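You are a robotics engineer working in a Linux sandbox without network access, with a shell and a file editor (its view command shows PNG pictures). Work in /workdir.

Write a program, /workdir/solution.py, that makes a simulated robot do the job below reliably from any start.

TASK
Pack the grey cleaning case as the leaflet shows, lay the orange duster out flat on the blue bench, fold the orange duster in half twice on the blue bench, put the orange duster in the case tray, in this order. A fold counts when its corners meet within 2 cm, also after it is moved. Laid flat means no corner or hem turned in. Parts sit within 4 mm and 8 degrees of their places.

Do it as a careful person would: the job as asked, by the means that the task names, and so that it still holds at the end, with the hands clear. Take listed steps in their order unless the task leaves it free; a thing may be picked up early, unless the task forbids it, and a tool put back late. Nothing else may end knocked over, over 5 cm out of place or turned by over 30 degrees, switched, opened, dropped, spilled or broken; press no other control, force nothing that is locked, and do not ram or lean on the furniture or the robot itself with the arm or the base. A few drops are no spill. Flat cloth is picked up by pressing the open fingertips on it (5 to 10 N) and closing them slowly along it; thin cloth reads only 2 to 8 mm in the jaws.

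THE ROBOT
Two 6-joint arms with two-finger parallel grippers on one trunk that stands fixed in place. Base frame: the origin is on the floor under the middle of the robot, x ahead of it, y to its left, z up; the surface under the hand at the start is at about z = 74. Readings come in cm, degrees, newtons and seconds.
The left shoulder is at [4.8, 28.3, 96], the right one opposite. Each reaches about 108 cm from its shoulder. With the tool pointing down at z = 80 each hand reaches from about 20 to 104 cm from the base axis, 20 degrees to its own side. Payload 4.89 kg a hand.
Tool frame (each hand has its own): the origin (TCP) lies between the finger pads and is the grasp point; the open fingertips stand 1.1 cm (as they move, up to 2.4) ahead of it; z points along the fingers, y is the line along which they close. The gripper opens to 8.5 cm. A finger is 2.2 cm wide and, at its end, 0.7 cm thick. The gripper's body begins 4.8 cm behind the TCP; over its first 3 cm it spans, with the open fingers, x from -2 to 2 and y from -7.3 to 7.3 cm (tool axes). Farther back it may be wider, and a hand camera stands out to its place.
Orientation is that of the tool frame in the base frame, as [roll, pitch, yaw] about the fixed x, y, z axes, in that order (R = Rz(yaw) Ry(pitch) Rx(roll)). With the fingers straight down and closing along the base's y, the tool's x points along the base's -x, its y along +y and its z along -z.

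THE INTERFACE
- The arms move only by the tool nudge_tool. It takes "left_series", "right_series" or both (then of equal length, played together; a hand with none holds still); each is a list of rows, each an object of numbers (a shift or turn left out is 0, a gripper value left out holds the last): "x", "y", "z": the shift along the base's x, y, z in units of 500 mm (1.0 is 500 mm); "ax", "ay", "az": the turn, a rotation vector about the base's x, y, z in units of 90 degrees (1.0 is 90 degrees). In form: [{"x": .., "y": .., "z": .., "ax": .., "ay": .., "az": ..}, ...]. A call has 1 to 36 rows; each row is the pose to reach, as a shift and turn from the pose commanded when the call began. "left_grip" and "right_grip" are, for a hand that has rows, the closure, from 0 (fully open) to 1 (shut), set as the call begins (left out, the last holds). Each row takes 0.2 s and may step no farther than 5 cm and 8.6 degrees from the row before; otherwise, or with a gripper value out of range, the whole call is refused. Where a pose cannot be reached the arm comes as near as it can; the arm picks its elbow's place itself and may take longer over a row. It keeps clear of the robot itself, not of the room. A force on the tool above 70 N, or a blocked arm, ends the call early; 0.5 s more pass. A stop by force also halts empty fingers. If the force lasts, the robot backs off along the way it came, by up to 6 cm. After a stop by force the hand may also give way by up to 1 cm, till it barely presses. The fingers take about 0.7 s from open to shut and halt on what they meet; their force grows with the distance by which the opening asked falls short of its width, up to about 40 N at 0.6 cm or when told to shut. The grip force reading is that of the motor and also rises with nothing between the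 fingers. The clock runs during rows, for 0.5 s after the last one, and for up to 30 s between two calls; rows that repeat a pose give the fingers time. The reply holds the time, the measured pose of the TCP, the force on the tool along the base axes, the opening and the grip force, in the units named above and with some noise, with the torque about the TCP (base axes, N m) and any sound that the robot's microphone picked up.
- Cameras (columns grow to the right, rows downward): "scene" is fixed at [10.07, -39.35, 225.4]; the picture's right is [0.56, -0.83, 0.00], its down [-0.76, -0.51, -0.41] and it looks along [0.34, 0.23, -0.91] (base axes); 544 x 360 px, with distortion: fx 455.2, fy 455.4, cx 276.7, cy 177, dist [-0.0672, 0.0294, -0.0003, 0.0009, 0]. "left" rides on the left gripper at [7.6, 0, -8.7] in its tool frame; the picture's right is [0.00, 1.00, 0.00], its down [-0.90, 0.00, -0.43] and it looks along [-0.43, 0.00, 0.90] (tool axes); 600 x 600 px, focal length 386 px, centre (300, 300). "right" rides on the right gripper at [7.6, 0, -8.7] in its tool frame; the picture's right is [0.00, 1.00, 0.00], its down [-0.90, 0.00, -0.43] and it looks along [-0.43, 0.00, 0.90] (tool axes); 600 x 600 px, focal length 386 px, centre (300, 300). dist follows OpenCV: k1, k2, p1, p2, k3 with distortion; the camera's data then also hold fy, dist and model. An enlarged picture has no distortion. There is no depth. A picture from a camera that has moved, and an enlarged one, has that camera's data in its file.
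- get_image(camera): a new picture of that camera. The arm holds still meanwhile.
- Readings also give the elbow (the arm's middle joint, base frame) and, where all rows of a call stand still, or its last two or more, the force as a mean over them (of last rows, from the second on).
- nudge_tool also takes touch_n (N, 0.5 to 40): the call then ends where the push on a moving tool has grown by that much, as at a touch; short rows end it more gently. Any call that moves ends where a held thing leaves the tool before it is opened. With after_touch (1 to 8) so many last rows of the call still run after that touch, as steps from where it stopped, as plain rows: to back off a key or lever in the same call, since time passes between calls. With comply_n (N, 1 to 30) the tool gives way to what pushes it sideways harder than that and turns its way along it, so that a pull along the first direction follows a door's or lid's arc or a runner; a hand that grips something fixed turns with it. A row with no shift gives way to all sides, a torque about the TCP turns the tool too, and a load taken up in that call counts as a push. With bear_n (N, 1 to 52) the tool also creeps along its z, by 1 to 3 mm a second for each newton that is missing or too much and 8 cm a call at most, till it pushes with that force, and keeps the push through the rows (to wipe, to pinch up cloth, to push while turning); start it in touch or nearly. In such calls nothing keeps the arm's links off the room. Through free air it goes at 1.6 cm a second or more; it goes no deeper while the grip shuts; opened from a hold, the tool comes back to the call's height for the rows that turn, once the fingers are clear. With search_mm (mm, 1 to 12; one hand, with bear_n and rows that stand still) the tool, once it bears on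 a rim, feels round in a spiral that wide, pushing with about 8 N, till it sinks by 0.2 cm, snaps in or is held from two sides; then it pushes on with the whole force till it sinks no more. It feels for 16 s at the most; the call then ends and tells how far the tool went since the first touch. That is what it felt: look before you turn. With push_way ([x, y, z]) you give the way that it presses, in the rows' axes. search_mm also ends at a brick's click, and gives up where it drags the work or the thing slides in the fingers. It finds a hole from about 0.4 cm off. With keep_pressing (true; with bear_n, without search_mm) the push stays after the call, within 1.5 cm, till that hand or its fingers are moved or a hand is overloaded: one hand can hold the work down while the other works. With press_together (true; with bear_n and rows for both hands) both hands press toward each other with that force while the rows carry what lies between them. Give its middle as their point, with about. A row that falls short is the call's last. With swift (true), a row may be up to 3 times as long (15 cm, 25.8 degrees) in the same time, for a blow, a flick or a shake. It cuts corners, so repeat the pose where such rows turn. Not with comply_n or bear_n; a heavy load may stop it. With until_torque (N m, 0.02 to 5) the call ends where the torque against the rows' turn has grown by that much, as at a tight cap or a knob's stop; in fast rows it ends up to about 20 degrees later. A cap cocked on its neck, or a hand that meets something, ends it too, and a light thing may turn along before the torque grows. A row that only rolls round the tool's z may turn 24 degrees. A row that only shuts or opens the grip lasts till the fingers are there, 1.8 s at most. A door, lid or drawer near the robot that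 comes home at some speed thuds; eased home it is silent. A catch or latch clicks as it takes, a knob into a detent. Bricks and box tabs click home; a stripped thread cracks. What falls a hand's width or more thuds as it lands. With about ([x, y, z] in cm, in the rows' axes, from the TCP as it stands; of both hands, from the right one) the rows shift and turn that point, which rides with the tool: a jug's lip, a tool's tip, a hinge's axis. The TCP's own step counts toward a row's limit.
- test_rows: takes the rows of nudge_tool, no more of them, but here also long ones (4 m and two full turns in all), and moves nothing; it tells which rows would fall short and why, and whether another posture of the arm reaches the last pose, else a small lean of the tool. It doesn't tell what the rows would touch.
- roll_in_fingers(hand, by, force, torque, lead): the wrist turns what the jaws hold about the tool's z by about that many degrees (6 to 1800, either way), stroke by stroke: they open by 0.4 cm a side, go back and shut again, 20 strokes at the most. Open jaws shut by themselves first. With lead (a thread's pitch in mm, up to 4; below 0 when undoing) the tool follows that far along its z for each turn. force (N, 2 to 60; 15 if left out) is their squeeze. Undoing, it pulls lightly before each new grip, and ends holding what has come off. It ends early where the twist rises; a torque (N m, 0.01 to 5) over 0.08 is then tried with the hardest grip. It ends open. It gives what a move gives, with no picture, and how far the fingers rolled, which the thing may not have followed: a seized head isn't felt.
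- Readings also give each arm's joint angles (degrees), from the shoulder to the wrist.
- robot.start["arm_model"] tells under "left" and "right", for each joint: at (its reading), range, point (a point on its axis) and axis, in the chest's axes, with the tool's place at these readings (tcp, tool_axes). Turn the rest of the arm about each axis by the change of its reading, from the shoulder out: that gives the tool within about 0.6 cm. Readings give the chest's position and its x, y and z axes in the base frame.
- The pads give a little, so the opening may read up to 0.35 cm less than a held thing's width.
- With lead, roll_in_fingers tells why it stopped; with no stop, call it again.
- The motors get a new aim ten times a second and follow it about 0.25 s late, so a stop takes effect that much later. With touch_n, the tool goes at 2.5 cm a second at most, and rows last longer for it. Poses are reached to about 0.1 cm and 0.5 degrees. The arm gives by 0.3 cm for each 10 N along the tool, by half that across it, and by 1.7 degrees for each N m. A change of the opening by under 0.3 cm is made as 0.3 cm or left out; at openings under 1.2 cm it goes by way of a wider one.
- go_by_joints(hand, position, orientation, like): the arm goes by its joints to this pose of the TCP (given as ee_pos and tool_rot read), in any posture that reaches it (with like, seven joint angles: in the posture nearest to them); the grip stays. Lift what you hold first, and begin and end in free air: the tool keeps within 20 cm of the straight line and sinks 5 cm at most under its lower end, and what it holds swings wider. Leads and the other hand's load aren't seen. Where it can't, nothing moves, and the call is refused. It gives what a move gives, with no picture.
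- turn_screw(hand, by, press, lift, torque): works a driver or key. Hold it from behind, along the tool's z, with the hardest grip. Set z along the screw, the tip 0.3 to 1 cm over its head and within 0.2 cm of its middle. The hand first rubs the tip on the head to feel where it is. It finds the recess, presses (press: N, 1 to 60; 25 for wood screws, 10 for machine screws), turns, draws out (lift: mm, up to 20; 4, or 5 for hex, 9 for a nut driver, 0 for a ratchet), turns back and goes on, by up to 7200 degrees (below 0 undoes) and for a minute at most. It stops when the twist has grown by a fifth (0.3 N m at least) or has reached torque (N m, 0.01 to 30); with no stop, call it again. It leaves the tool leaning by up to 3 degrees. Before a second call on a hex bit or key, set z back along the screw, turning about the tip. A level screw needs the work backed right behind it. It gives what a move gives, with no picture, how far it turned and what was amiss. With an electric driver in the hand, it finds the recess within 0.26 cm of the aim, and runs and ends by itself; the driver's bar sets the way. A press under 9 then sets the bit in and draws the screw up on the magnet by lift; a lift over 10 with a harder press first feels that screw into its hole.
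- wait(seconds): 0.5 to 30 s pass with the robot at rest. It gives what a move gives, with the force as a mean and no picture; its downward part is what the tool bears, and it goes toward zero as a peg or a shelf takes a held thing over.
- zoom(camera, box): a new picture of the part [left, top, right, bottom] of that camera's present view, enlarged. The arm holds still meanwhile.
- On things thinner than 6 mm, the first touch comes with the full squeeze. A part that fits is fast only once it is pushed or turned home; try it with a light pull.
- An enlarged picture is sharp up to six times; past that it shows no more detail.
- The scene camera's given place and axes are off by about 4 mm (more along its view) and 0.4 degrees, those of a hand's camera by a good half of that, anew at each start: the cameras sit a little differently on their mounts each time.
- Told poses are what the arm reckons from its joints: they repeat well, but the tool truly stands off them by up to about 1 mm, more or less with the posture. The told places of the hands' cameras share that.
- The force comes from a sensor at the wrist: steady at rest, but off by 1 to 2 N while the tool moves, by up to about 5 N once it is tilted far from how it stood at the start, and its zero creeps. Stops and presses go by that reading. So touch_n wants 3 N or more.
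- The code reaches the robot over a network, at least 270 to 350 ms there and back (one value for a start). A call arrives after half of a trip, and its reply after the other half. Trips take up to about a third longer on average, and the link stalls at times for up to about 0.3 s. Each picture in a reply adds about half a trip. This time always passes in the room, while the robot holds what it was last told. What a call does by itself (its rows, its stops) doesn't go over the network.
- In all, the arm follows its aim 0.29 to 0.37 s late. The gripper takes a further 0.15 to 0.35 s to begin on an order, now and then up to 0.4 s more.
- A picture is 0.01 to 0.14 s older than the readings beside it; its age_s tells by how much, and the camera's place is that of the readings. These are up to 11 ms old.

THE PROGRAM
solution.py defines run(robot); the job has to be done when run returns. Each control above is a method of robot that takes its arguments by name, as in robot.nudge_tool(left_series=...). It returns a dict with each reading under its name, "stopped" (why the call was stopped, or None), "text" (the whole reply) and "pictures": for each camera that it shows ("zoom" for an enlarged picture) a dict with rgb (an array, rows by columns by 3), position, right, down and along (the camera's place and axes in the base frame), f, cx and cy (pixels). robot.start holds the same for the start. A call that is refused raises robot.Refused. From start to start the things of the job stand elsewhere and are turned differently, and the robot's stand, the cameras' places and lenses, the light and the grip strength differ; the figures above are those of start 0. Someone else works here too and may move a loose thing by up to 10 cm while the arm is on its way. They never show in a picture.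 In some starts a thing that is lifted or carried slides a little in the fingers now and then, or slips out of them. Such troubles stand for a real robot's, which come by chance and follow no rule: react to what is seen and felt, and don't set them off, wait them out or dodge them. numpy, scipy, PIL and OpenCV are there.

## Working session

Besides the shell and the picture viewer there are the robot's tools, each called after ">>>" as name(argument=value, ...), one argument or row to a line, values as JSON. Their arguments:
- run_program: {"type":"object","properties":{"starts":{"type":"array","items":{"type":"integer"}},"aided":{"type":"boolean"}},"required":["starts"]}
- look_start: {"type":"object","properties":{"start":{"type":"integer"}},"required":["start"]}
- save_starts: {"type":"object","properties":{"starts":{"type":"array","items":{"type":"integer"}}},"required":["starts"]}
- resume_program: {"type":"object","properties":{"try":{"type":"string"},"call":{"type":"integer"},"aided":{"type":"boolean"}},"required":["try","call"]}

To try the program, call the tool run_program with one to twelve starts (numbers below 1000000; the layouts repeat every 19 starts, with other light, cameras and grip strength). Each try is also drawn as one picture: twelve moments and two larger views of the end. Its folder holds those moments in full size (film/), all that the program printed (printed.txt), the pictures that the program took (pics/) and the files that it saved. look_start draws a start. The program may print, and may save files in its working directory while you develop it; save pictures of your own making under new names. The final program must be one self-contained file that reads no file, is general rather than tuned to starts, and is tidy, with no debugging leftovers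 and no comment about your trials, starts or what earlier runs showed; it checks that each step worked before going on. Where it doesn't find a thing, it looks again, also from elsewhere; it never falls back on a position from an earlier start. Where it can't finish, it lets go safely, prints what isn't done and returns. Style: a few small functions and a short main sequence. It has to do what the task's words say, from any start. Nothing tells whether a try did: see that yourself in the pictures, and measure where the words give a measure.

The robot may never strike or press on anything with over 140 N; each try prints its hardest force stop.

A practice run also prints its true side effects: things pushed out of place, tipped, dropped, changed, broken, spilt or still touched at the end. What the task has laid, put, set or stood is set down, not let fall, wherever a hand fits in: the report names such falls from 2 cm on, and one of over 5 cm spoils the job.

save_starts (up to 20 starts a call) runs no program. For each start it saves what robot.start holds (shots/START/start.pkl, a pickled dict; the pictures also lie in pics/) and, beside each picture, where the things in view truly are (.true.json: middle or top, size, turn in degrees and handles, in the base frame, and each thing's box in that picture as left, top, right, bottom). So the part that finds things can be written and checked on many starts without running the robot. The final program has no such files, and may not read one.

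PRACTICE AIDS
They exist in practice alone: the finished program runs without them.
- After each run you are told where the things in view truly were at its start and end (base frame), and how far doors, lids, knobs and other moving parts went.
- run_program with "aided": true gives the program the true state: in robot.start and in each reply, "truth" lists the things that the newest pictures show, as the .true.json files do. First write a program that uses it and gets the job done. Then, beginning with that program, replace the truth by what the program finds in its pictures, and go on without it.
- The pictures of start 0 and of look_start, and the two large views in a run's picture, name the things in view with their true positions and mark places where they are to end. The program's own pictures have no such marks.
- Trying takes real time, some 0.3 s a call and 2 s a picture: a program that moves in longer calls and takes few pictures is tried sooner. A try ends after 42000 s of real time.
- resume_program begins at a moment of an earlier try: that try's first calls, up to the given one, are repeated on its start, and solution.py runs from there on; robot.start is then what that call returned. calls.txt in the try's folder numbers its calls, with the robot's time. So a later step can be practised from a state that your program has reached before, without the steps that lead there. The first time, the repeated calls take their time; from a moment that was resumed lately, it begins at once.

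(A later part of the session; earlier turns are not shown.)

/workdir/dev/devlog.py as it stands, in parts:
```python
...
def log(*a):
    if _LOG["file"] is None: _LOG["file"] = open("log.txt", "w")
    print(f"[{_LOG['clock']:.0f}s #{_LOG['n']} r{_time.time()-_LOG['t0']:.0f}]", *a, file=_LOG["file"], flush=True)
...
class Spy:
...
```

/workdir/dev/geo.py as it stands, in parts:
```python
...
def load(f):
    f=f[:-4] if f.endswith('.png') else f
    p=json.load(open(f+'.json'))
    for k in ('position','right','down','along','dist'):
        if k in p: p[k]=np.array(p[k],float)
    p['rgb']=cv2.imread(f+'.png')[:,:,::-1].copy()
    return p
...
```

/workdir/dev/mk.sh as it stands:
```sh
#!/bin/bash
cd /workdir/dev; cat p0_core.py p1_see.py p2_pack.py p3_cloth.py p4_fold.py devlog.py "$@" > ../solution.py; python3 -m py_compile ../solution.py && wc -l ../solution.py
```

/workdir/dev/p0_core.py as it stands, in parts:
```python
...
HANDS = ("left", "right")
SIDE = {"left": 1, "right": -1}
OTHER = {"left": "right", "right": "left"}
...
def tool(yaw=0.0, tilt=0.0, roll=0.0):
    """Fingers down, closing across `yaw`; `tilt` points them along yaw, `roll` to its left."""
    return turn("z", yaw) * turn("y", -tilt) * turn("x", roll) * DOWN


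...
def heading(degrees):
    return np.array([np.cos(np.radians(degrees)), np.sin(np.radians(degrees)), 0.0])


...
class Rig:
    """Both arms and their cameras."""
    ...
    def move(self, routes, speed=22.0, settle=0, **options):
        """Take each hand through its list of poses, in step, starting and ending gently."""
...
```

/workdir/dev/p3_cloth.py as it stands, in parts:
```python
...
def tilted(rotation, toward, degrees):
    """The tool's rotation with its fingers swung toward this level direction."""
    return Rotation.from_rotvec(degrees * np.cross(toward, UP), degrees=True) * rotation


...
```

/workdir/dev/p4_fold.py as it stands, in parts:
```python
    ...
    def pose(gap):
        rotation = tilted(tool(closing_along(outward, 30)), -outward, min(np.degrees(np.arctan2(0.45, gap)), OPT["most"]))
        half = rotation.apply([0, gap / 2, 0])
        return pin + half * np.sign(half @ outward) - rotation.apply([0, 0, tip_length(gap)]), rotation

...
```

View /workdir/view/a.png

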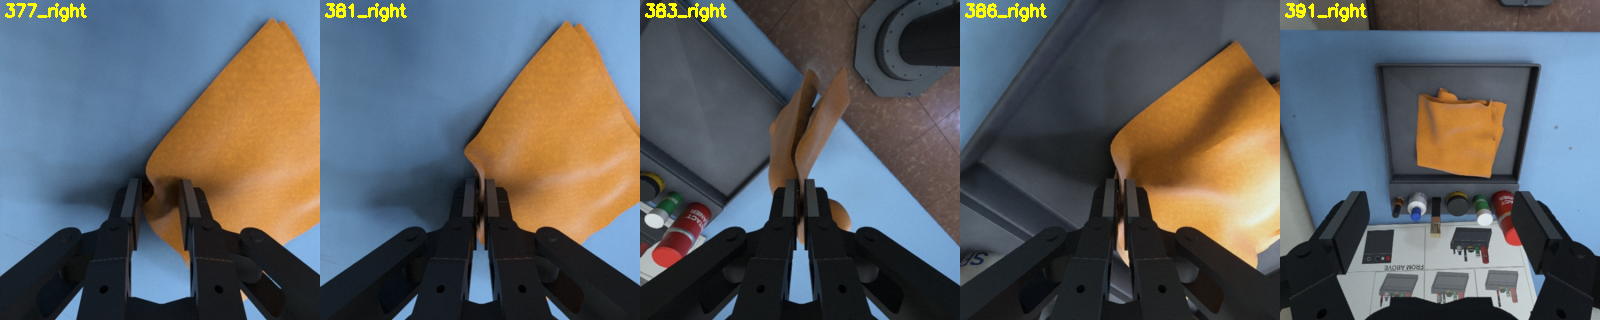

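```bash
cd /workdir/dev; cat > x8.py <<'EOF'

def run(robot):
    rig = Rig(Spy(robot))
    for hand in HANDS:
      rig.move({hand: [(np.array([50, -5. * SIDE[hand] * -1, 100]), tool(0))], OTHER[hand]: [(np.array([50, -55. * SIDE[hand], 116]), tool())]})
      for x in (30, 35):
        for theta in (40, 50):
            out = []
            for y in (-8, 2, 12, 22):
                s = ""
                for b in (-30, -15, 0, 15, 30):
                    r = tilted(tool(b + 90), heading(b), theta)
                    p = np.array([x, y, 74.5]) - r.apply([0, 0, 2.4])
                    p0, r0 = rig.pose(hand)
                    row = dict(zip(("x", "y", "z", "ax", "ay", "az"), map(float, [*(p - p0) / 50, *(r * r0.inv()).as_rotvec(degrees=True) / 90])))
                    t = rig.robot.test_rows(**{hand + "_series": [row]})["text"]
                    if (y, b, x, theta) in ((2, 0, 30, 50), (12, 0, 35, 40)): log(t[:400])
                    s += "." if "short" in t and "No row" not in t and "no row" not in t else "#"
                out.append(f"{y}:{s}")
            log(hand, x, theta, out)
EOF
./mk.sh x8.py; python3 - <<'EOF'
import json,glob
out=[]
for d in sorted(glob.glob('/workdir/shots/*'),key=lambda p:int(p.split('/')[-1])):
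    for f in glob.glob(d+'/**/*scene.true.json',recursive=True):
        t=json.load(open(f)); t=t if isinstance(t,list) else t.get('things',t)
        for k in t:
            if 'cleaning case' in k['name']: out.append((d.split('/')[-1],[round(v) for v in k['centre'][:2]]))
print(out[:20])
EOF
```

```text
1470 ../solution.py
[('0', [53, -44]), ('1', [53, -29]), ('2', [53, -29]), ('3', [58, -34]), ('4', [53, -29]), ('5', [63, -29]), ('6', [68, -34]), ('7', [58, -34]), ('9', [48, -39]), ('10', [63, -29]), ('11', [63, -44]), ('12', [58, -39]), ('13', [58, -39]), ('14', [63, -29]), ('15', [68, -39]), ('16', [53, -29]), ('17', [53, -34]), ('18', [53, -39])]
```

>>> run_program(
  starts=[3],
  aided=true,
)

```text
start 3: the program ran to its end; ended at 69 s after 162 calls; force stops 0; side effects: none; picture: runs/037_start3/film.png
truly, at the start (base frame, cm): contact cleaner can middle [49.1, 33.6, 80.2], turned -89.0 degrees; swab tube middle [44.9, 0.9, 78.4], turned 133.0 degrees; polish jar middle [57.0, 7.4, 76.7], turned 74.0 degrees; dusting brush middle [56.8, 24.8, 74.8], turned -117.0 degrees; spirit bottle middle [50.3, 40.6, 78.1], turned 8.0 degrees; dial oil vial middle [51.6, 16.1, 77.9], turned -91.0 degrees; orange duster middle [69.6, 23.5, 76.1], its own corners [[65.3, 21.3, 74.1], [71.4, 15.5, 74.1], [63.8, 23.5, 74.7], [72.0, 34.8, 74.1]], 23% lying open; blue bench top [74.8, -3.5, 74.0], turned -90.0 degrees; case tray top [54.7, -34.0, 74.4], turned -90.0 degrees; grey cleaning case middle [58.3, -34.0, 75.8], turned -90.0 degrees; leaflet middle [87.1, -39.0, 87.3], turned -87.0 degrees
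truly, at the end (base frame, cm): contact cleaner can middle [49.1, 33.6, 80.2], turned -89.0 degrees; swab tube middle [44.9, 0.9, 78.4], turned 133.0 degrees; polish jar middle [57.0, 7.4, 76.7], turned 74.0 degrees; dusting brush middle [56.8, 24.8, 74.8], turned -117.0 degrees; spirit bottle middle [50.3, 40.6, 78.1], turned 8.0 degrees; dial oil vial middle [51.6, 16.1, 77.9], turned -91.0 degrees; orange duster middle [69.6, 23.5, 76.1], its own corners [[65.3, 21.3, 74.1], [71.4, 15.5, 74.1], [63.8, 23.5, 74.7], [72.0, 34.8, 74.1]], 23% lying open; blue bench top [74.8, -3.5, 74.0], turned -90.0 degrees; case tray top [54.7, -34.0, 74.4], turned -90.0 degrees; grey cleaning case middle [58.3, -34.0, 75.8], turned -90.0 degrees
```

```bash
cd /workdir; cut -c1-460 runs/$(ls runs | tail -1)/log.txt
```

```text
[4s #21 r8] left 30 40 ['-8:####.', '2:####.', '12:..###', '22:....#']
[4s #29 r9] every row is in reach
[4s #41 r13] left 30 50 ['-8:..##.', '2:..##.', '12:...#.', '22:....#']
[4s #54 r18] every row is in reach
[4s #61 r20] left 35 40 ['-8:####.', '2:####.', '12:.####', '22:...##']
[4s #81 r25] left 35 50 ['-8:..##.', '2:..##.', '12:...##', '22:....#']
[38s #102 r32] right 30 40 ['-8:#####', '2:#####', '12:.####', '22:...##']
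[38s #110 r34] every row is in reach
[38s #122 r37] right 30 50 ['-8:###..', '2:###..', '12:.###.', '22:...#.']
[38s #135 r40] every row is in reach
[38s #142 r42] right 35 40 ['-8:#####', '2:#####', '12:.####', '22:...##']
[38s #162 r47] right 35 50 ['-8:###..', '2:###..', '12:.##..', '22:...#.']
```

```bash
cd /workdir/dev; wc -l *.py; cat p0_core.py
```

```text
   58 base.py
   29 cm.py
   18 data.py
   69 devlog.py
   21 exp1.py
   31 exp2.py
   15 geo.py
    9 main_pack.py
   12 mont.py
   20 offline.py
  293 p0_core.py
  364 p1_see.py
  362 p2_pack.py
  284 p3_cloth.py
   78 p4_fold.py
    1 v.py
   89 x1.py
   10 x2.py
   10 x3.py
   31 x4.py
   25 x5.py
   10 x6.py
    7 x7.py
   20 x8.py
 1866 total
"""Pack the cleaning case, lay the duster flat, fold it twice and put it in the case's tray.

Lengths are in cm and angles in degrees, in the robot's base frame. A tool pose is a pair
(position, Rotation).
"""
from collections import namedtuple
from copy import deepcopy
from itertools import permutations, product

import cv2
import numpy as np
from scipy.ndimage import distance_transform_edt, gaussian_filter1d, map_coordinates, maximum_filter
from scipy.optimize import least_squares
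from scipy.spatial.transform import Rotation

BENCH_Z = 74.0
UP = np.array([0.0, 0.0, 1.0])
HANDS = ("left", "right")
SIDE = {"left": 1, "right": -1}
OTHER = {"left": "right", "right": "left"}
OPEN = 8.5
ROW_TIME = 0.2


class Failed(Exception):
    """A step did not work and cannot be put right."""


# ---------------------------------------------------------------- geometry

def turn(axis, degrees):
    return Rotation.from_euler(axis, degrees, degrees=True)


DOWN = turn("y", 180)


def tool(yaw=0.0, tilt=0.0, roll=0.0):
    """Fingers down, closing across `yaw`; `tilt` points them along yaw, `roll` to its left."""
    return turn("z", yaw) * turn("y", -tilt) * turn("x", roll) * DOWN


def tool_angles(hand, rotation):
    """The yaw, tilt and roll of a tool rotation, the yaw within the range of this hand's wrist."""
    yaw, pitch, roll = (rotation * DOWN.inv()).as_euler("ZYX", degrees=True)
    return np.array([wrap(yaw + 25 * SIDE[hand]) - 25 * SIDE[hand], -pitch, roll])


def at(point, z):
    return np.array([point[0], point[1], z], float)


def heading(degrees):
    return np.array([np.cos(np.radians(degrees)), np.sin(np.radians(degrees)), 0.0])


def bearing(vector):
    return float(np.degrees(np.arctan2(vector[1], vector[0])))


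def wrap(degrees, period=360):
    return (degrees + period / 2) % period - period / 2


def norm(vectors):
    return np.linalg.norm(vectors, axis=-1)


def unit(vector):
    return vector / max(norm(vector), 1e-9)


def swing(start, end):
    """The shortest rotation that takes one direction to another."""
    return Rotation.align_vectors([end], [start])[0]


def ring(count):
    angles = np.arange(count) * 2 * np.pi / count
    return np.stack([np.cos(angles), np.sin(angles), 0 * angles], axis=1)


def tip_length(gap):
    """How far the fingertips stand ahead of the TCP at this opening."""
    return float(np.interp(gap, [0, 2, 4, 6, OPEN], [2.4, 2.4, 2.25, 1.9, 1.1]))


def climb(score, start, steps, halvings):
    """Pattern search for the maximum of `score`; returns the value and the place."""
    place, steps = np.array(start, float), np.array(steps, float)
    best = score(place)
    for _ in range(halvings):
        for _ in range(12):
            trials = [place + sign * move for move in np.diag(steps) if move.any() for sign in (1, -1)]
            values = [score(trial) for trial in trials]
            if max(values) <= best:
                break
            best, place = max(values), trials[int(np.argmax(values))]
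        steps /= 2
    return best, place


def reaches(hand, position, rotation):
    """Whether the pose lies well inside the arm's reach and its wrist's range."""
    finger, side = rotation.apply(UP), SIDE[hand]
    wrist = position - 24.2 * finger - [6.0, 42.0 * side, 96.0]
    distance = norm(wrist[:2])
    if distance < 24:
        return False
    shoulder = bearing(wrist) + side * np.degrees(np.arcsin(12.7 / distance))
    across = heading(shoulder + 90)
    forearm_end = wrist - 10 * unit(np.cross(finger, across))
    stretch = np.hypot(forearm_end @ heading(shoulder), forearm_end[2])
    twist = bearing(rotation.apply([0, 1, 0])) - 90
    return 16 < stretch < 79.5 and abs(wrap(twist - shoulder)) < 170 and abs(finger @ across) < 0.94


# ---------------------------------------------------------------- pictures

UNSEEN, BENCH, RED, GREEN, YELLOW, WHITE, BLUE, DARK, BROWN, ORANGE, GREY = range(11)


def log_colours(rgb):
    """Warmth (red over blue), greenness and lightness of each pixel, as logarithms."""
    red, green, blue = np.log(cv2.GaussianBlur(rgb.astype(np.float32), (0, 0), 0.9) + 4).transpose(2, 0, 1)
    return red - blue, green - (red + blue) / 2, (red + green + blue) / 3


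def bench_tint(rgb):
    """Warmth and greenness of the blue bench as this camera shows it."""
    warm, green, light = log_colours(rgb)
    blue = (warm < -0.15) & (abs(green) < 0.1) & (light > np.median(light))
    return np.median(warm[blue]), np.median(green[blue])


class View:
    """A hand camera's picture, placed in the base frame and sorted into colours."""

    def __init__(self, picture, tint, mount, hand_hulls):
        self.picture = picture
        self.focal, self.centre = picture["f"], np.array([picture["cx"], picture["cy"]]) - 0.5
        self.grey = cv2.GaussianBlur(picture["rgb"].astype(np.float32).mean(axis=2), (0, 0), 0.8)
        self.remount(mount)
        self.colours = self.sort_colours(tint)
        for hull in hand_hulls:
            self.fill(self.colours, hull, UNSEEN)

    def remount(self, mount):
        """Correct the told camera by a shift and a turn in its own axes."""
        told = np.array([self.picture[name] for name in ("right", "down", "along")])
        self.position = self.picture["position"] + mount[:3] @ told
        self.axes = Rotation.from_rotvec(mount[3:], degrees=True).as_matrix() @ told

    def sort_colours(self, tint):
        warm, green, light = log_colours(self.picture["rgb"])
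        warm, green = warm - tint[0], green - tint[1]
        like_bench = (abs(warm) < 0.16) & (abs(green) < 0.06)
        lit = like_bench & (light > 4.2)
        light -= np.median(light[lit]) if lit.mean() > 0.02 else 5.0
        rules = [
            (like_bench & (light > -0.85), BENCH),
            ((green > 0.09) & (warm < 0.35), GREEN),
            ((green < -0.09) & (warm < 0.05) & (light > -1.2), BLUE),
            ((green < -0.22) & (warm > 0.25), RED),
            ((warm > 0.85) & (green > -0.11) & (warm / 2 - green > 0.48), ORANGE),
            ((warm > 0.55) & (green > 0.0), YELLOW),
            ((warm > 0.5) & (green < -0.07) & (light < -0.3), BROWN),
            (light > -0.25, WHITE),
        ]
        return np.select(*zip(*rules), DARK).astype(np.uint8)

    def pixels(self, points):
        local = (np.asarray(points, float) - self.position) @ self.axes.T
        return self.centre + self.focal * local[..., :2] / np.maximum(local[..., 2:], 0.5)

    def rays(self, pixels):
        flat = (np.asarray(pixels, float) - self.centre) / self.focal
        return np.concatenate([flat, np.ones_like(flat[..., :1])], axis=-1) @ self.axes

    def on_level(self, pixels, z):
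        """Where the pixels' rays meet the level plane at height z."""
        rays = self.rays(pixels)
        return self.position + rays * (z - self.position[2]) / np.minimum(rays[..., 2:], -1e-3)

    def ground(self, z):
        """Where each pixel's ray meets the level plane at height z."""
        return self.on_level(np.moveaxis(np.indices(self.colours.shape)[::-1], 0, -1), z)

    def sample(self, image, points, order=0):
        """The image's values at these points of the room; 0 outside the picture."""
        pixels = self.pixels(points)
        return map_coordinates(image, [pixels[..., 1], pixels[..., 0]], order=order)

    def fill(self, image, points, value, origin=(0, 0)):
        """Paint the outline of a convex body into an image."""
        corners = np.clip((self.pixels(points) - origin) * 16, -1e5, 1e5)
        cv2.fillConvexPoly(image, cv2.convexHull(np.round(corners).astype(np.int32)), int(value), shift=4)


# ---------------------------------------------------------------- arms

class Rig:
    """Both arms and their cameras."""

    def __init__(self, robot):
        self.robot, self.state = robot, robot.start
        self.tint = {hand: bench_tint(robot.start["pictures"][hand]["rgb"]) for hand in HANDS}
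        self.mount = {hand: np.zeros(6) for hand in HANDS}
        self.held = {}

    def position(self, hand):
        return np.array(self.state[f"{hand}_ee_pos"])

    def rotation(self, hand):
        return Rotation.from_euler("xyz", self.state[f"{hand}_tool_rot"], degrees=True)

    def pose(self, hand):
        return self.position(hand), self.rotation(hand)

    def gap(self, hand):
        return self.state[f"{hand}_finger_gap"]

    def play(self, paths, gaps=None, **options):
        """Run through one pose a row for each hand; returns why it was stopped, if it was."""
        options.update({f"{hand}_grip": float(np.clip(1 - gap / OPEN, 0, 1)) for hand, gap in (gaps or {}).items()})
        for first in range(0, max(map(len, paths.values())), 36):
            for hand, path in paths.items():
                position, rotation = self.pose(hand)
                rows = [[*(p - position) / 50, *(r * rotation.inv()).as_rotvec(degrees=True) / 90]
                        for p, r in path[first:first + 36]]
                options[f"{hand}_series"] = [dict(zip(("x", "y", "z", "ax", "ay", "az"), map(float, row)))
                                             for row in rows]
            self.state = self.robot.nudge_tool(**options)
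            if self.state["stopped"]:
                break
        return self.state["stopped"]

    def move(self, routes, speed=22.0, settle=0, **options):
        """Take each hand through its list of poses, in step, starting and ending gently."""
        keys = {hand: np.array([[*p, *tool_angles(hand, r)] for p, r in [self.pose(hand), *route]])
                for hand, route in routes.items()}
        legs = np.diff(list(keys.values()), axis=1)
        rows = np.maximum(norm(legs[..., :3]) / speed, norm(legs[..., 3:]) / 36).max(axis=0) / ROW_TIME
        times = []
        for leg, count in enumerate(rows):
            ease_in = [0.4] if leg == 0 and count > 1 else []
            ease_out = [0.6, 0.25] if leg == len(rows) - 1 and count > 1 else []
            steps = np.array(ease_in + [1.0] * max(int(np.ceil(count - sum(ease_in + ease_out))), 1) + ease_out)
            times += list(leg + np.cumsum(steps) / steps.sum())
        times += [len(rows)] * settle
        paths = {}
        for hand, key in keys.items():
            values = np.stack([np.interp(times, range(len(key)), column) for column in key.T], axis=1)
            paths[hand] = [(value[:3], tool(*value[3:])) for value in values]
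        return self.play(paths, **options)

    def go(self, hand, *poses, gap=None, **options):
        return self.move({hand: poses}, gaps=None if gap is None else {hand: gap}, **options)

    def shift(self, hand, offset, **options):
        return self.go(hand, (self.position(hand) + offset, self.rotation(hand)), **options)

    def grip(self, gaps, rows=1, **options):
        return self.play({hand: [self.pose(hand)] * rows for hand in gaps}, gaps, **options)

    def hulls(self, hand):
        """Convex bodies that cover the gripper, to mask it in pictures."""
        position, rotation = self.pose(hand)
        half, tip = self.gap(hand) / 2, tip_length(self.gap(hand))
        bodies = [product((-2.5, 2.5), (-4.2, 4.2), (-7.8, -4.6))]
        for side in (1, -1):
            bodies.append(product((-1.3, 1.3), (side * (half - 0.2), side * (half + 1.1)), (tip + 0.2, tip - 4)))
            bodies.append([*product((-2.1, 2.1), (side * (half - 0.2), side * (half + 3.2)), (tip - 3.7,)),
                           *product((-2.1, 2.1), (side * 0.5, side * 7.5), (-6.5,))])
        return [position + rotation.apply(list(body)) for body in bodies]

    def look(self, hand, box=None):
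        if box is None:
            picture = self.robot.get_image(camera=hand)["pictures"][hand]
        else:
            picture = self.robot.zoom(camera=hand, box=box)["pictures"]["zoom"]
        return View(picture, self.tint[hand], self.mount[hand], self.hulls(hand))

    def look_at(self, hand, points, margin=25):
        """An enlarged picture that holds these points."""
        position, rotation = self.pose(hand)
        local = rotation.inv().apply(np.reshape(points, (-1, 3)) - position) - [7.6, 0, -8.7]
        local = local @ np.array([[0, 1, 0], [-0.902, 0, -0.431], [-0.431, 0, 0.902]]).T
        pixels = 300 + self.robot.start["pictures"][hand]["f"] * local[:, :2] / local[:, 2:]
        half = float(np.clip(np.ptp(pixels, axis=0).max() / 2 + margin, 60, 300))
        middle = np.clip((pixels.min(axis=0) + pixels.max(axis=0)) / 2, half, 600 - half)
        return self.look(hand, [int(value) for value in (*(middle - half), *(middle + half))])
```

```bash
cd /workdir/dev; cat p3_cloth.py
```

```text
# ---------------------------------------------------------------- seeing the duster

DUSTER_SIDE = 29.1
# outline: points 0.25 cm apart, anticlockwise; corners: those of its four-sided hull, anticlockwise.
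Duster = namedtuple("Duster", "outline centre area corners")
# A corner of the outline, the direction into the cloth from it, and its angle.
Tip = namedtuple("Tip", "point inward angle index")


def work_spot(case):
    """The middle of the clear part of the bench that both hands reach."""
    return at([case[0] + 1, max(case[1] + 47, 10)], BENCH_Z)


def front_edge(case):
    """The point of the bench's front edge before the work spot."""
    return work_spot(case) - [18.2, 0, 0]


def trace(view, z):
    """The duster as it shows on the level z, and whether all of it is in view; None if it does not show."""
    mask = largest(cv2.morphologyEx((view.colours == ORANGE).astype(np.uint8), cv2.MORPH_OPEN, np.ones((3, 3))))
    if mask.sum() < 1500:
        return None, False
    contour = max(cv2.findContours(mask.astype(np.uint8), cv2.RETR_EXTERNAL, cv2.CHAIN_APPROX_NONE)[0], key=len)
    points = gaussian_filter1d(view.on_level(contour[:, 0], z), 1.0, axis=0, mode="wrap")
    area = cv2.contourArea(points[:, :2].astype(np.float32), oriented=True)
    points = points[::int(np.sign(area))]
    along = np.cumsum(norm(points - np.roll(points, 1, axis=0)))
    outline = np.stack([np.interp(np.arange(0, along[-1], 0.25), along, column) for column in points.T], axis=1)
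    middle_xy, _, yaw = cv2.minAreaRect(outline[:, :2].astype(np.float32))
    corners = np.array([outline[np.argmax(outline @ heading(yaw + 45 + 90 * k))] for k in range(4)])
    hidden = np.pad(view.colours == UNSEEN, 1, constant_values=True).astype(np.uint8)
    whole = not (cv2.dilate(hidden, np.ones((7, 7)))[1:-1, 1:-1] & mask).any()
    return Duster(outline, at(middle_xy, z), abs(area), corners), whole


def look_down(rig, case, spot, height):
    """A picture of the bench around the spot, taken by the right hand if it reaches."""
    poses = {hand: (at(spot + [-0.11 * height, 0.1 * height * SIDE[hand], 0], BENCH_Z + height), tool()) for hand in HANDS}
    hand = "right" if reaches("right", *poses["right"]) else "left"
    rig.move({hand: [poses[hand]], OTHER[hand]: [parked(OTHER[hand], case)]}, gaps=dict.fromkeys(HANDS, OPEN), settle=1)
    return rig.look(hand)


def see_duster(rig, case, spot, height=47):
    """Look for the duster at the spot, then all over the bench."""
    withdraw(rig)
    for spot in [spot] + [at(case[:2] + offset, BENCH_Z) for offset in ((0, 45), (10, 70), (-3, 5), (20, 40))]:
        for _ in range(3):
            duster, whole = trace(look_down(rig, case, spot, height), BENCH_Z + 0.2)
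            if duster is None or whole:
                break
            spot, height = duster.centre, 47
        if duster:
            log("duster", round(duster.area), "sides", np.round(sides(duster), 1), np.round(norm(duster.corners[:2] - duster.corners[2:]), 1), brief_truth())
            return duster
    raise Failed("the duster is not in sight")


def sides(duster):
    return norm(np.roll(duster.corners, -1, axis=0) - duster.corners)


def tips(duster):
    """The outline's corners."""
    ahead, behind = (np.roll(duster.outline, shift, axis=0) - duster.outline for shift in (-14, 14))
    angles = np.degrees(np.arctan2(np.cross(ahead, behind)[:, 2], np.sum(ahead * behind, axis=1))) % 360
    sharpest = (angles == -maximum_filter(-angles, 21, mode="wrap")) & (angles < 140)
    return [Tip(duster.outline[i], unit(ahead[i] + behind[i]), angles[i], i) for i in np.flatnonzero(sharpest)]


def lies_flat(duster):
    """Whether the outline is the whole square."""
    diagonals = norm(duster.corners[:2] - duster.corners[2:])
    return (sides(duster).min() > DUSTER_SIDE - 1.3 and diagonals.min() > DUSTER_SIDE * 2 ** 0.5 - 2.0
            and duster.area > 0.93 * DUSTER_SIDE ** 2)


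# ---------------------------------------------------------------- handling the duster

PINCH_GAP = 4.0
PINCH_INSET = 4.0


def tips_at(hand, point, rotation, gap=0.0):
    """The tool pose that has the fingertips at the point, leaning outward if that is needed to reach it."""
    axis = unit(np.cross(point - [6, 42 * SIDE[hand], 0], UP))
    for lean in range(0, 41, 5):
        leaning = Rotation.from_rotvec(lean * axis, degrees=True) * rotation
        position = point - leaning.apply([0, 0, tip_length(gap)])
        if reaches(hand, position, leaning):
            return position, leaning
    return point - rotation.apply([0, 0, tip_length(gap)]), rotation


def closing_along(direction, prefer):
    """The yaw, nearest the preferred one, at which the fingers close along this direction."""
    return prefer + wrap(bearing(direction) - 90 - prefer, 180)


def fingertips(rig, hand):
    return rig.position(hand) + rig.rotation(hand).apply([0, 0, tip_length(rig.gap(hand))])


def holds_cloth(rig, hand):
    return 0.04 < rig.gap(hand) < 3


def press(rig, hands, force):
    """Bear down with the fingertips until each hand feels about this force."""
    for _ in range(4):
        rig.play({hand: [rig.pose(hand)] * 4 for hand in hands}, bear_n=force)
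        if all(rig.state[f"{hand}_force"][2] > force - 2.5 for hand in hands):
            return


def pinch(rig, case, grips, gap=PINCH_GAP):
    """Press each hand's open fingertips on the cloth at its (spot, rotation) and close them."""
    inward = {hand: unit(np.mean([other for other, _ in grips.values()], axis=0) - spot) for hand, (spot, _) in grips.items()}
    routes = {hand: [(spot + height * UP - aside * inward[hand] - rotation.apply([0, 0, tip_length(gap)]), rotation)
                     for height, aside in ((22, 6), (9, 0), (1, 0))] for hand, (spot, rotation) in grips.items()}
    rig.move({hand: routes.get(hand, [parked(hand, case)] * 3) for hand in HANDS}, gaps=dict.fromkeys(grips, gap), settle=1)
    if any(norm(rig.position(hand) - routes[hand][-1][0]) > 1.5 for hand in grips):
        raise Failed("the hands do not get to the duster")
    press(rig, grips, OPT["force"])
    give = {hand: gap / 2 * abs(way @ rig.rotation(hand).apply([0, 1, 0])) * way for hand, way in inward.items()}
    rig.play({hand: [(rig.position(hand) + give[hand], rig.rotation(hand))] * 3 for hand in grips}, dict.fromkeys(grips, 0), bear_n=OPT["force"])
    weak = [hand for hand in grips if rig.state[f"{hand}_gripper_force"] < 20]
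    if weak:
        rig.grip({hand: rig.gap(hand) + 0.35 for hand in weak})
        rig.grip(dict.fromkeys(weak, 0))
    log("pinched", {h: (np.round(s[:2], 1).tolist(), rig.gap(h), rig.state[h + "_gripper_force"], h in weak) for h, (s, y) in grips.items()})
    if not all(holds_cloth(rig, hand) for hand in grips):
        raise Failed("the fingers did not pick up the duster")


def carry_cloth(rig, routes, **options):
    """Take the fingertips through these (point, rotation), and check that they still hold the cloth."""
    stopped = rig.move({hand: [tips_at(hand, *step) for step in route] for hand, route in routes.items()}, **options)
    if not all(holds_cloth(rig, hand) for hand in routes) or stopped and "touch_n" not in options:
        raise Failed("the duster slipped out of the fingers")


def tilted(rotation, toward, degrees):
    """The tool's rotation with its fingers swung toward this level direction."""
    return Rotation.from_rotvec(degrees * np.cross(toward, UP), degrees=True) * rotation


class Hem:
    """An edge of the duster that both hands have just pinched; `line` is the bearing from the right hand to the left."""

    def __init__(self, rig):
        left, right = (fingertips(rig, hand) for hand in HANDS)
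        self.rig, self.middle, self.width, self.line = rig, (left + right) / 2, norm(left - right), bearing(left - right)
        self.line = 90 + wrap(self.line - 90)
        self.rotations = {hand: turn("z", -self.line) * rig.rotation(hand) for hand in HANDS}

    def carry(self, points, lines=None, tilts=0, **options):
        """Take the edge's middle through these points; `tilts` point the fingers toward the robot."""
        steps = list(zip(points, *(np.broadcast_to(values, len(points)) for values in (self.line if lines is None else lines, tilts))))
        carry_cloth(self.rig, {hand: [(point + SIDE[hand] * self.width / 2 * heading(line),
                                       tilted(turn("z", line) * rotation, heading(line + 90), tilt)) for point, line, tilt in steps]
                               for hand, rotation in self.rotations.items()}, **options)
        self.middle, self.line = steps[-1][:2]

    def lift(self, top):
        """Lift the edge to this point, turning it square to the robot on the way."""
        shares = np.linspace(0.2, 1, 5)
        self.carry(self.middle + np.outer(shares, top - self.middle) + np.outer(1 - shares, 6 * UP),
                   np.linspace(self.line, 90, len(shares)))

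    def draw_taut(self, slack):
        self.width = DUSTER_SIDE - 1
        self.carry([self.middle], touch_n=3)
        self.width = norm(fingertips(self.rig, "left") - fingertips(self.rig, "right")) - slack
        log("taut", round(self.width + slack, 1), [(self.rig.gap(h), self.rig.state[h + "_force"][1]) for h in HANDS], corner_span())

    def draw_over(self, edge, hang, tilt=0):
        """Let the duster hang before the bench's edge and draw it up over it, which smooths it."""
        self.carry([edge + [-4, 0, hang + 2], edge + [-4, 0, 4]], tilts=[0, tilt / 2], settle=1)
        self.carry([edge + [4, 0, 2.2], edge + [hang + 3, 0, 1.8]], tilts=tilt, speed=12)


def let_go(rig, hands, gap=PINCH_GAP):
    rig.grip(dict.fromkeys(hands, gap), rows=2)
    rig.move({hand: [(rig.position(hand) + 10 * UP, rig.rotation(hand))] for hand in hands})


def put_cloth_down(rig, case):
    """After a failed step: lower what a hand still holds onto the bench, and let go."""
    for hand in HANDS:
        if holds_cloth(rig, hand) and rig.position(hand)[2] > BENCH_Z + 7:
            spot = work_spot(case) + [0, 13 * SIDE[hand], 0]
            rig.go(hand, (at(spot, rig.position(hand)[2]), rig.rotation(hand)), (at(spot, BENCH_Z + 5), rig.rotation(hand)))
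    rig.grip(dict.fromkeys(HANDS, PINCH_GAP), rows=2)
    withdraw(rig)


def lay_route(end, way, hang, drag):
    """Fingertip points that sweep a cloth hanging this far onto the bench and draw it along the way to the end."""
    steps = ((hang + drag + 3, hang + 2), (hang + drag - 2, hang - 3), (0, 2.8), (0, 0.7))
    return [end - way * back + UP * height for back, height in steps]


def draw_out(rig, case, duster):
    """Hang the duster from one of its tips and lay it out along the bench."""
    for tip in sorted(tips(duster), key=lambda tip: 0.08 * max(tip.angle, 90) - norm(tip.point - duster.centre)):
        way = heading(-90 * np.sign(tip.inward[1]))
        change, spot = wrap(bearing(way) - bearing(-tip.inward)), tip.point + PINCH_INSET * tip.inward
        hand = next((hand for hand in (nearer_hand(spot - [0, 3, 0]), "left", "right")
                     if reaches(hand, spot + 3 * UP, tool())), None)
        if hand:
            break
    else:
        raise Failed("the duster is out of reach")
    yaw = closing_along(tip.inward, -change / 2)
    pinch(rig, case, {hand: (spot, tool(yaw))})
    route = lay_route(work_spot(case) + 15 * way, way, 36, 10)
    route = [((spot + duster.centre) / 2 + 22 * UP, tool(yaw))] + [(point, tool(yaw + change)) for point in route]
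    carry_cloth(rig, {hand: route})
    let_go(rig, [hand])


def edge_merit(duster, first, second):
    """How much the outline from one tip on to another looks like a whole hem of the duster."""
    between = np.roll(duster.outline, -first.index, axis=0)[:(second.index - first.index) % len(duster.outline)]
    chord = second.point - first.point
    bulge = abs(np.cross(unit(chord), between - first.point)[:, 2]).mean()
    span = norm(chord) - DUSTER_SIDE
    return -max(-0.5 * span, 3 * (span - 0.8)) - bulge - 0.08 * (abs(first.angle - 90) + abs(second.angle - 90))


def choose_hem(duster, held):
    """The two tips, left one first, that most look like the ends of a hem; or None. The hem last `held` counts less."""
    options = []
    for first, second in permutations(tips(duster), 2):
        pair = sorted((first, second), key=lambda tip: -tip.point[1])
        outward = unit(np.cross(second.point - first.point, UP))
        if norm(first.point - second.point) > 19 and all(reaches(hand, tip.point + 2 * UP, tool()) for hand, tip in zip(HANDS, pair)):
            options.append((edge_merit(duster, first, second) - 1.5 * outward @ held, pair, outward))
    merit, pair, outward = max(options, key=lambda option: option[0], default=(-99, None, None))
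    log("hem", round(merit, 1), pair and [(np.round(t.point[:2], 1).tolist(), round(t.angle)) for t in pair])
    return (pair, outward) if merit > -9 else None


def spread(rig, case, pair, outward):
    """Hang the duster from two tips, draw it taut and lay it out; returns the way it was laid."""
    way = heading(0 if outward[0] > 0 else 180)
    change, hang = wrap(bearing(way) - bearing(outward)), DUSTER_SIDE - 3.5
    pinch(rig, case, {hand: (tip.point + PINCH_INSET * tip.inward, tool(closing_along(tip.inward, -30 * SIDE[hand] - change / 2)))
                      for hand, tip in zip(HANDS, pair)})
    hem = Hem(rig)
    hem.width = min(hem.width, DUSTER_SIDE - 7)
    route = lay_route(work_spot(case) + 12.5 * way, way, hang, 7)
    hem.lift(route[0] if way[0] < 0 else work_spot(case) + [-10, 0, hang + 4])
    hem.draw_taut(0.4)
    if way[0] > 0:
        hem.draw_over(front_edge(case), hang + 1)
    hem.carry(route[1:] if way[0] < 0 else route[-1:], speed=18)
    let_go(rig, HANDS)
    return way


def lay_flat(rig, case, spot):
    """Spread the duster until it lies flat; returns it."""
    held, spreads = np.zeros(3), 0
    for _ in range(24):
        duster = see_duster(rig, case, spot)
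        if lies_flat(duster):
            return duster
        hem = choose_hem(duster, held) if duster.area > 0.36 * DUSTER_SIDE ** 2 and spreads < 4 else None
        try:
            if hem:
                held, spreads = spread(rig, case, *hem), spreads + 1
            else:
                held, spreads = np.zeros(3), 0
                draw_out(rig, case, duster)
        except Failed as failure:
            log("FAILED:", failure)
            put_cloth_down(rig, case)
        spot = work_spot(case)
    raise Failed("the duster does not lie flat")
```

```bash
cd /workdir/dev; cat p4_fold.py; cat devlog.py; cat mk.sh; for f in x2.py x3.py x6.py x7.py v.py; do echo "--- $f"; cat $f; done; cat /tmp/res.sh
```

```text
# ---------------------------------------------------------------- folding

OPT = dict(most=15, u=4.2, v=7.3, yaw=90, change=-90, hang=10, stilt=20, force=8, lean=10, side=1.8, gap=4.0, tilt=50, open=2.0, sgap=7.0)


def side_middles(duster, toward):
    """The middles of the side that faces this way and of the opposite one."""
    middles = (duster.corners + np.roll(duster.corners, -1, axis=0)) / 2
    return np.roll(middles, -np.argmax(middles @ toward), axis=0)[::2]


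def lay_down(rig, hands):
    rig.grip(dict.fromkeys(hands, OPT["open"]), rows=2)
    rig.move({hand: [(rig.position(hand) + rig.rotation(hand).apply([0, 0, -4]) + lift * UP, rig.rotation(hand)) for lift in (0, 8)] for hand in hands})


def fold(rig, case, duster, toward):
    """Lift the duster by its middle line, the left hand's end this way, and lay both halves down together."""
    ends = side_middles(duster, toward)
    across, hang = unit(ends[0] - ends[1]), DUSTER_SIDE / 2 - 1.5
    wide = norm(ends[0] - ends[1]) > 0.75 * DUSTER_SIDE
    pinch(rig, case, {hand: (end - OPT["side"] * SIDE[hand] * across, tool(bearing(-SIDE[hand] * across), 0 if wide else OPT['lean']))
                      for hand, end in zip(HANDS, ends)}, OPT["gap"])
    hem, edge = Hem(rig), front_edge(case)
    rig.look("left"); log(corners_all())
    hem.carry([at(hem.middle, BENCH_Z + hang + 2)], speed=14)
    if wide:
        hem.draw_taut(0.4)
    else:
        hem.carry([hem.middle], 90)
    rig.look("left"); fold_truth(heading(180))
    hem.draw_over(edge, hang, OPT["tilt"])
    rig.look("left"); rig.look("right"); fold_truth(heading(180))
    lay_down(rig, HANDS)


def sweep_up(rig, case, pin, outward, gap):
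    """Hold the cloth down with one fingertip while the other one sweeps its edge up against it."""
    def pose(gap):
        rotation = tilted(tool(closing_along(outward, 30)), -outward, min(np.degrees(np.arctan2(0.45, gap)), OPT["most"]))
        half = rotation.apply([0, gap / 2, 0])
        return pin + half * np.sign(half @ outward) - rotation.apply([0, 0, tip_length(gap)]), rotation

    position, rotation = pose(gap)
    rig.move({"right": [(position + height * UP, rotation) for height in (12, 1.5)], "left": [parked("left", case)] * 2}, gaps={"right": gap}, settle=1)
    press(rig, ["right"], OPT["force"])
    for gap in np.linspace(gap, 0, 9)[1:]:
        position, rotation = pose(gap)
        rig.play({"right": [(at(position, rig.position("right")[2]), rotation)] * 2}, {"right": gap}, bear_n=OPT["force"])
        if 2 < gap < 3.6: rig.look("right")
    log("swept", rig.gap("right"), rig.state["right_gripper_force"])
    if rig.state["right_gripper_force"] < 20:
        rig.grip({"right": rig.gap("right") + 0.35})
        rig.grip({"right": 0})


def stow(rig, case, duster):
    """Take the folded duster by its closed corner and draw it into the tray."""
    corner = duster.corners[np.argmax(duster.corners @ heading(-45))]
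    far, near = side_middles(duster, heading(0))
    outward = heading(bearing(far - near) - 45)
    spot = corner - OPT["u"] * outward
    sweep_up(rig, case, spot + 0.3 * UP, outward, OPT["sgap"])
    start = rig.rotation("right")
    rig.look("right"); log(rig.gap("right"), corners_all())
    way, hang = heading(case[2] - 45), DUSTER_SIDE / 2 ** 0.5 - OPT["u"]
    upright = tool(case[2] + 45)
    end = in_case(case, [TRAY_MIDDLE, 0, TRAY_FLOOR]) + (hang - 9) * way
    before = at(end - (hang + 6) * way, CASE_TOP + 3)
    route = [(spot + hang * UP - 0.5 * hang * outward, start), (before + hang * UP, upright)]
    carry_cloth(rig, {"right": route}, speed=14, settle=1)
    rig.look("right"); fold_truth(heading(180)); log(rig.gap("right"))
    carry_cloth(rig, {"right": [(before, upright), (at(end - 4 * way, CASE_TOP + 1), upright), (end + 1.2 * UP, upright)]}, speed=10, settle=1)
    rig.look("right"); fold_truth(heading(180))
    OPT["open"] = 3.5
    lay_down(rig, ["right"])

# ---- development only
import time as _time, json as _json
np.set_printoptions(suppress=True, linewidth=200)
_LOG = {"robot": None, "clock": 0, "truth": {}, "t0": _time.time(), "n": 0, "file": None}
def log(*a):
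    if _LOG["file"] is None: _LOG["file"] = open("log.txt", "w")
    print(f"[{_LOG['clock']:.0f}s #{_LOG['n']} r{_time.time()-_LOG['t0']:.0f}]", *a, file=_LOG["file"], flush=True)
def truth(name): return _LOG["truth"].get(name)
class Spy:
    def __init__(s, robot):
        s._r = robot; s.start = robot.start; s.Refused = robot.Refused; s._note(robot.start)
    def _note(s, r):
        _LOG["clock"] = r.get("clock", _LOG["clock"])
        for t in r.get("truth", []): _LOG["truth"][t["name"]] = t
        if r.get("truth"):
            with open("truth.jsonl", "a") as f: f.write(_json.dumps([_LOG["n"], r["truth"]]) + "\n")
        if r.get("stopped") and "as much as was asked" not in r["stopped"]: log("STOP", r["stopped"].split(";")[0][:200])
        if "text" in r and _LOG["n"]:
            with open("texts.txt", "a") as f: f.write(f"#{_LOG['n']} " + r["text"] + "\n")
        return r
    def __getattr__(s, name):
        f = getattr(s._r, name)
        def call(**kw):
            _LOG["n"] += 1
            return s._note(f(**kw))
        return call

def cloth_truth():
    t = truth("orange duster")
    if t:
        c = np.array(t["own_corners"])
        log("  true", c.tolist(), "open", t["lies_open"], "top", t["top_z"], "sides", np.round(norm(c - np.roll(c, 1, 0)), 1), np.round(norm(c[:2] - c[2:]), 1))
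        return c

def resumed(robot, mount=None):
    spy = Spy(robot)
    start = dict(robot.start)
    start["pictures"] = {h: spy.get_image(camera=h)["pictures"][h] for h in HANDS}
    spy.start = start
    rig = Rig(spy)
    if mount is not None: rig.mount["right"] = np.array(mount)
    return rig

def fold_truth(way):
    """true corner mismatches as (along way, across, up)"""
    t = truth("orange duster")
    if not t: return
    c = np.array(t["own_corners"]); R = np.array([way, np.cross(UP, way), UP])
    pairs = [(i, j) for i in range(4) for j in range(i) if norm(c[i] - c[j]) < 8]
    log("  MISS", [(np.round(R @ (c[i] - c[j]) * np.sign(c[i][2] - c[j][2] + 1e-6), 1).tolist(), round(float(norm(c[i] - c[j])), 1)) for i, j in pairs], "top", t["top_z"])

def brief_truth():
    t = truth("orange duster")
    return t and ("open", t["lies_open"], "z", [round(c[2] - 74, 1) for c in t["own_corners"]], round(t["top_z"] - 74, 1))

def corner_span():
    t = truth("orange duster")
    if not t: return
    c = np.array(t["own_corners"]); c = c[np.argsort(-c[:, 2])]
    return round(float(norm(c[0] - c[1])), 1)

def corners_from(point):
    t = truth("orange duster")
    return t and [np.round(c - point, 1).tolist() for c in np.array(t["own_corners"]) if norm(c - point) < 14]

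def corners_all():
    t = truth("orange duster")
    return t and np.round(np.array(t["own_corners"]) - [0, 0, 74], 1).tolist()
#!/bin/bash
cd /workdir/dev; cat p0_core.py p1_see.py p2_pack.py p3_cloth.py p4_fold.py devlog.py "$@" > ../solution.py; python3 -m py_compile ../solution.py && wc -l ../solution.py
--- x2.py

def run(robot):
    rig = Rig(Spy(robot))
    try:
        case = pack(rig)
        print("packed", _LOG["clock"], _LOG["n"], case.round(2))
        lay_flat(rig, case, at(case[:2] + [11, 63], BENCH_Z))
        print("flat", _LOG["clock"], _LOG["n"])
    except Failed as failure:
        print("not done:", failure)
--- x3.py

def run(robot):
    rig = resumed(robot, [0.08, -0.011, -0.168, 0.229, 0.14, 0.066]); case = np.array([58.33, -33.54, 0])
    duster = see_duster(rig, case, work_spot(case))
    fold(rig, case, duster, heading(90))
    duster = see_duster(rig, case, work_spot(case) - [8, 0, 0], 38); fold_truth(heading(180))
    fold(rig, case, duster, heading(180))
    duster = see_duster(rig, case, duster.centre, 28); fold_truth(heading(180))
    stow(rig, case, duster)
    duster = see_duster(rig, case, in_case(case, [TRAY_MIDDLE, 0, TRAY_FLOOR]), 28); fold_truth(heading(180))
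--- x6.py

def run(robot):
    rig = resumed(robot, [0.08, -0.011, -0.168, 0.229, 0.14, 0.066]); case = np.array([58.33, -33.54, 0])
    duster = see_duster(rig, case, work_spot(case) - [8, 0, 0], 38); log(corners_all())
    OPT.update(V1)
    fold(rig, case, duster, heading(180))
    duster = see_duster(rig, case, duster.centre, 28); fold_truth(heading(180))
    OPT.update(V2)
    stow(rig, case, duster)
    duster = see_duster(rig, case, in_case(case, [TRAY_MIDDLE, 0, TRAY_FLOOR]), 28); fold_truth(heading(180))
--- x7.py

def run(robot):
    rig = resumed(robot, [0.08, -0.011, -0.168, 0.229, 0.14, 0.066]); case = np.array([58.33, -33.54, 0])
    duster = see_duster(rig, case, work_spot(case) - [8, 0, 0], 28); log(corners_all())
    OPT.update(V2)
    stow(rig, case, duster)
    duster = see_duster(rig, case, in_case(case, [TRAY_MIDDLE, 0, TRAY_FLOOR]), 28); fold_truth(heading(180))
--- v.py
V2 = dict(sgap=6.5, u=5.5, force=6)
cd /workdir; R=$(ls runs | tail -1); /tmp/fl.sh $R; /tmp/pics.sh $R ${1:-6} ${2:-300} 5
```

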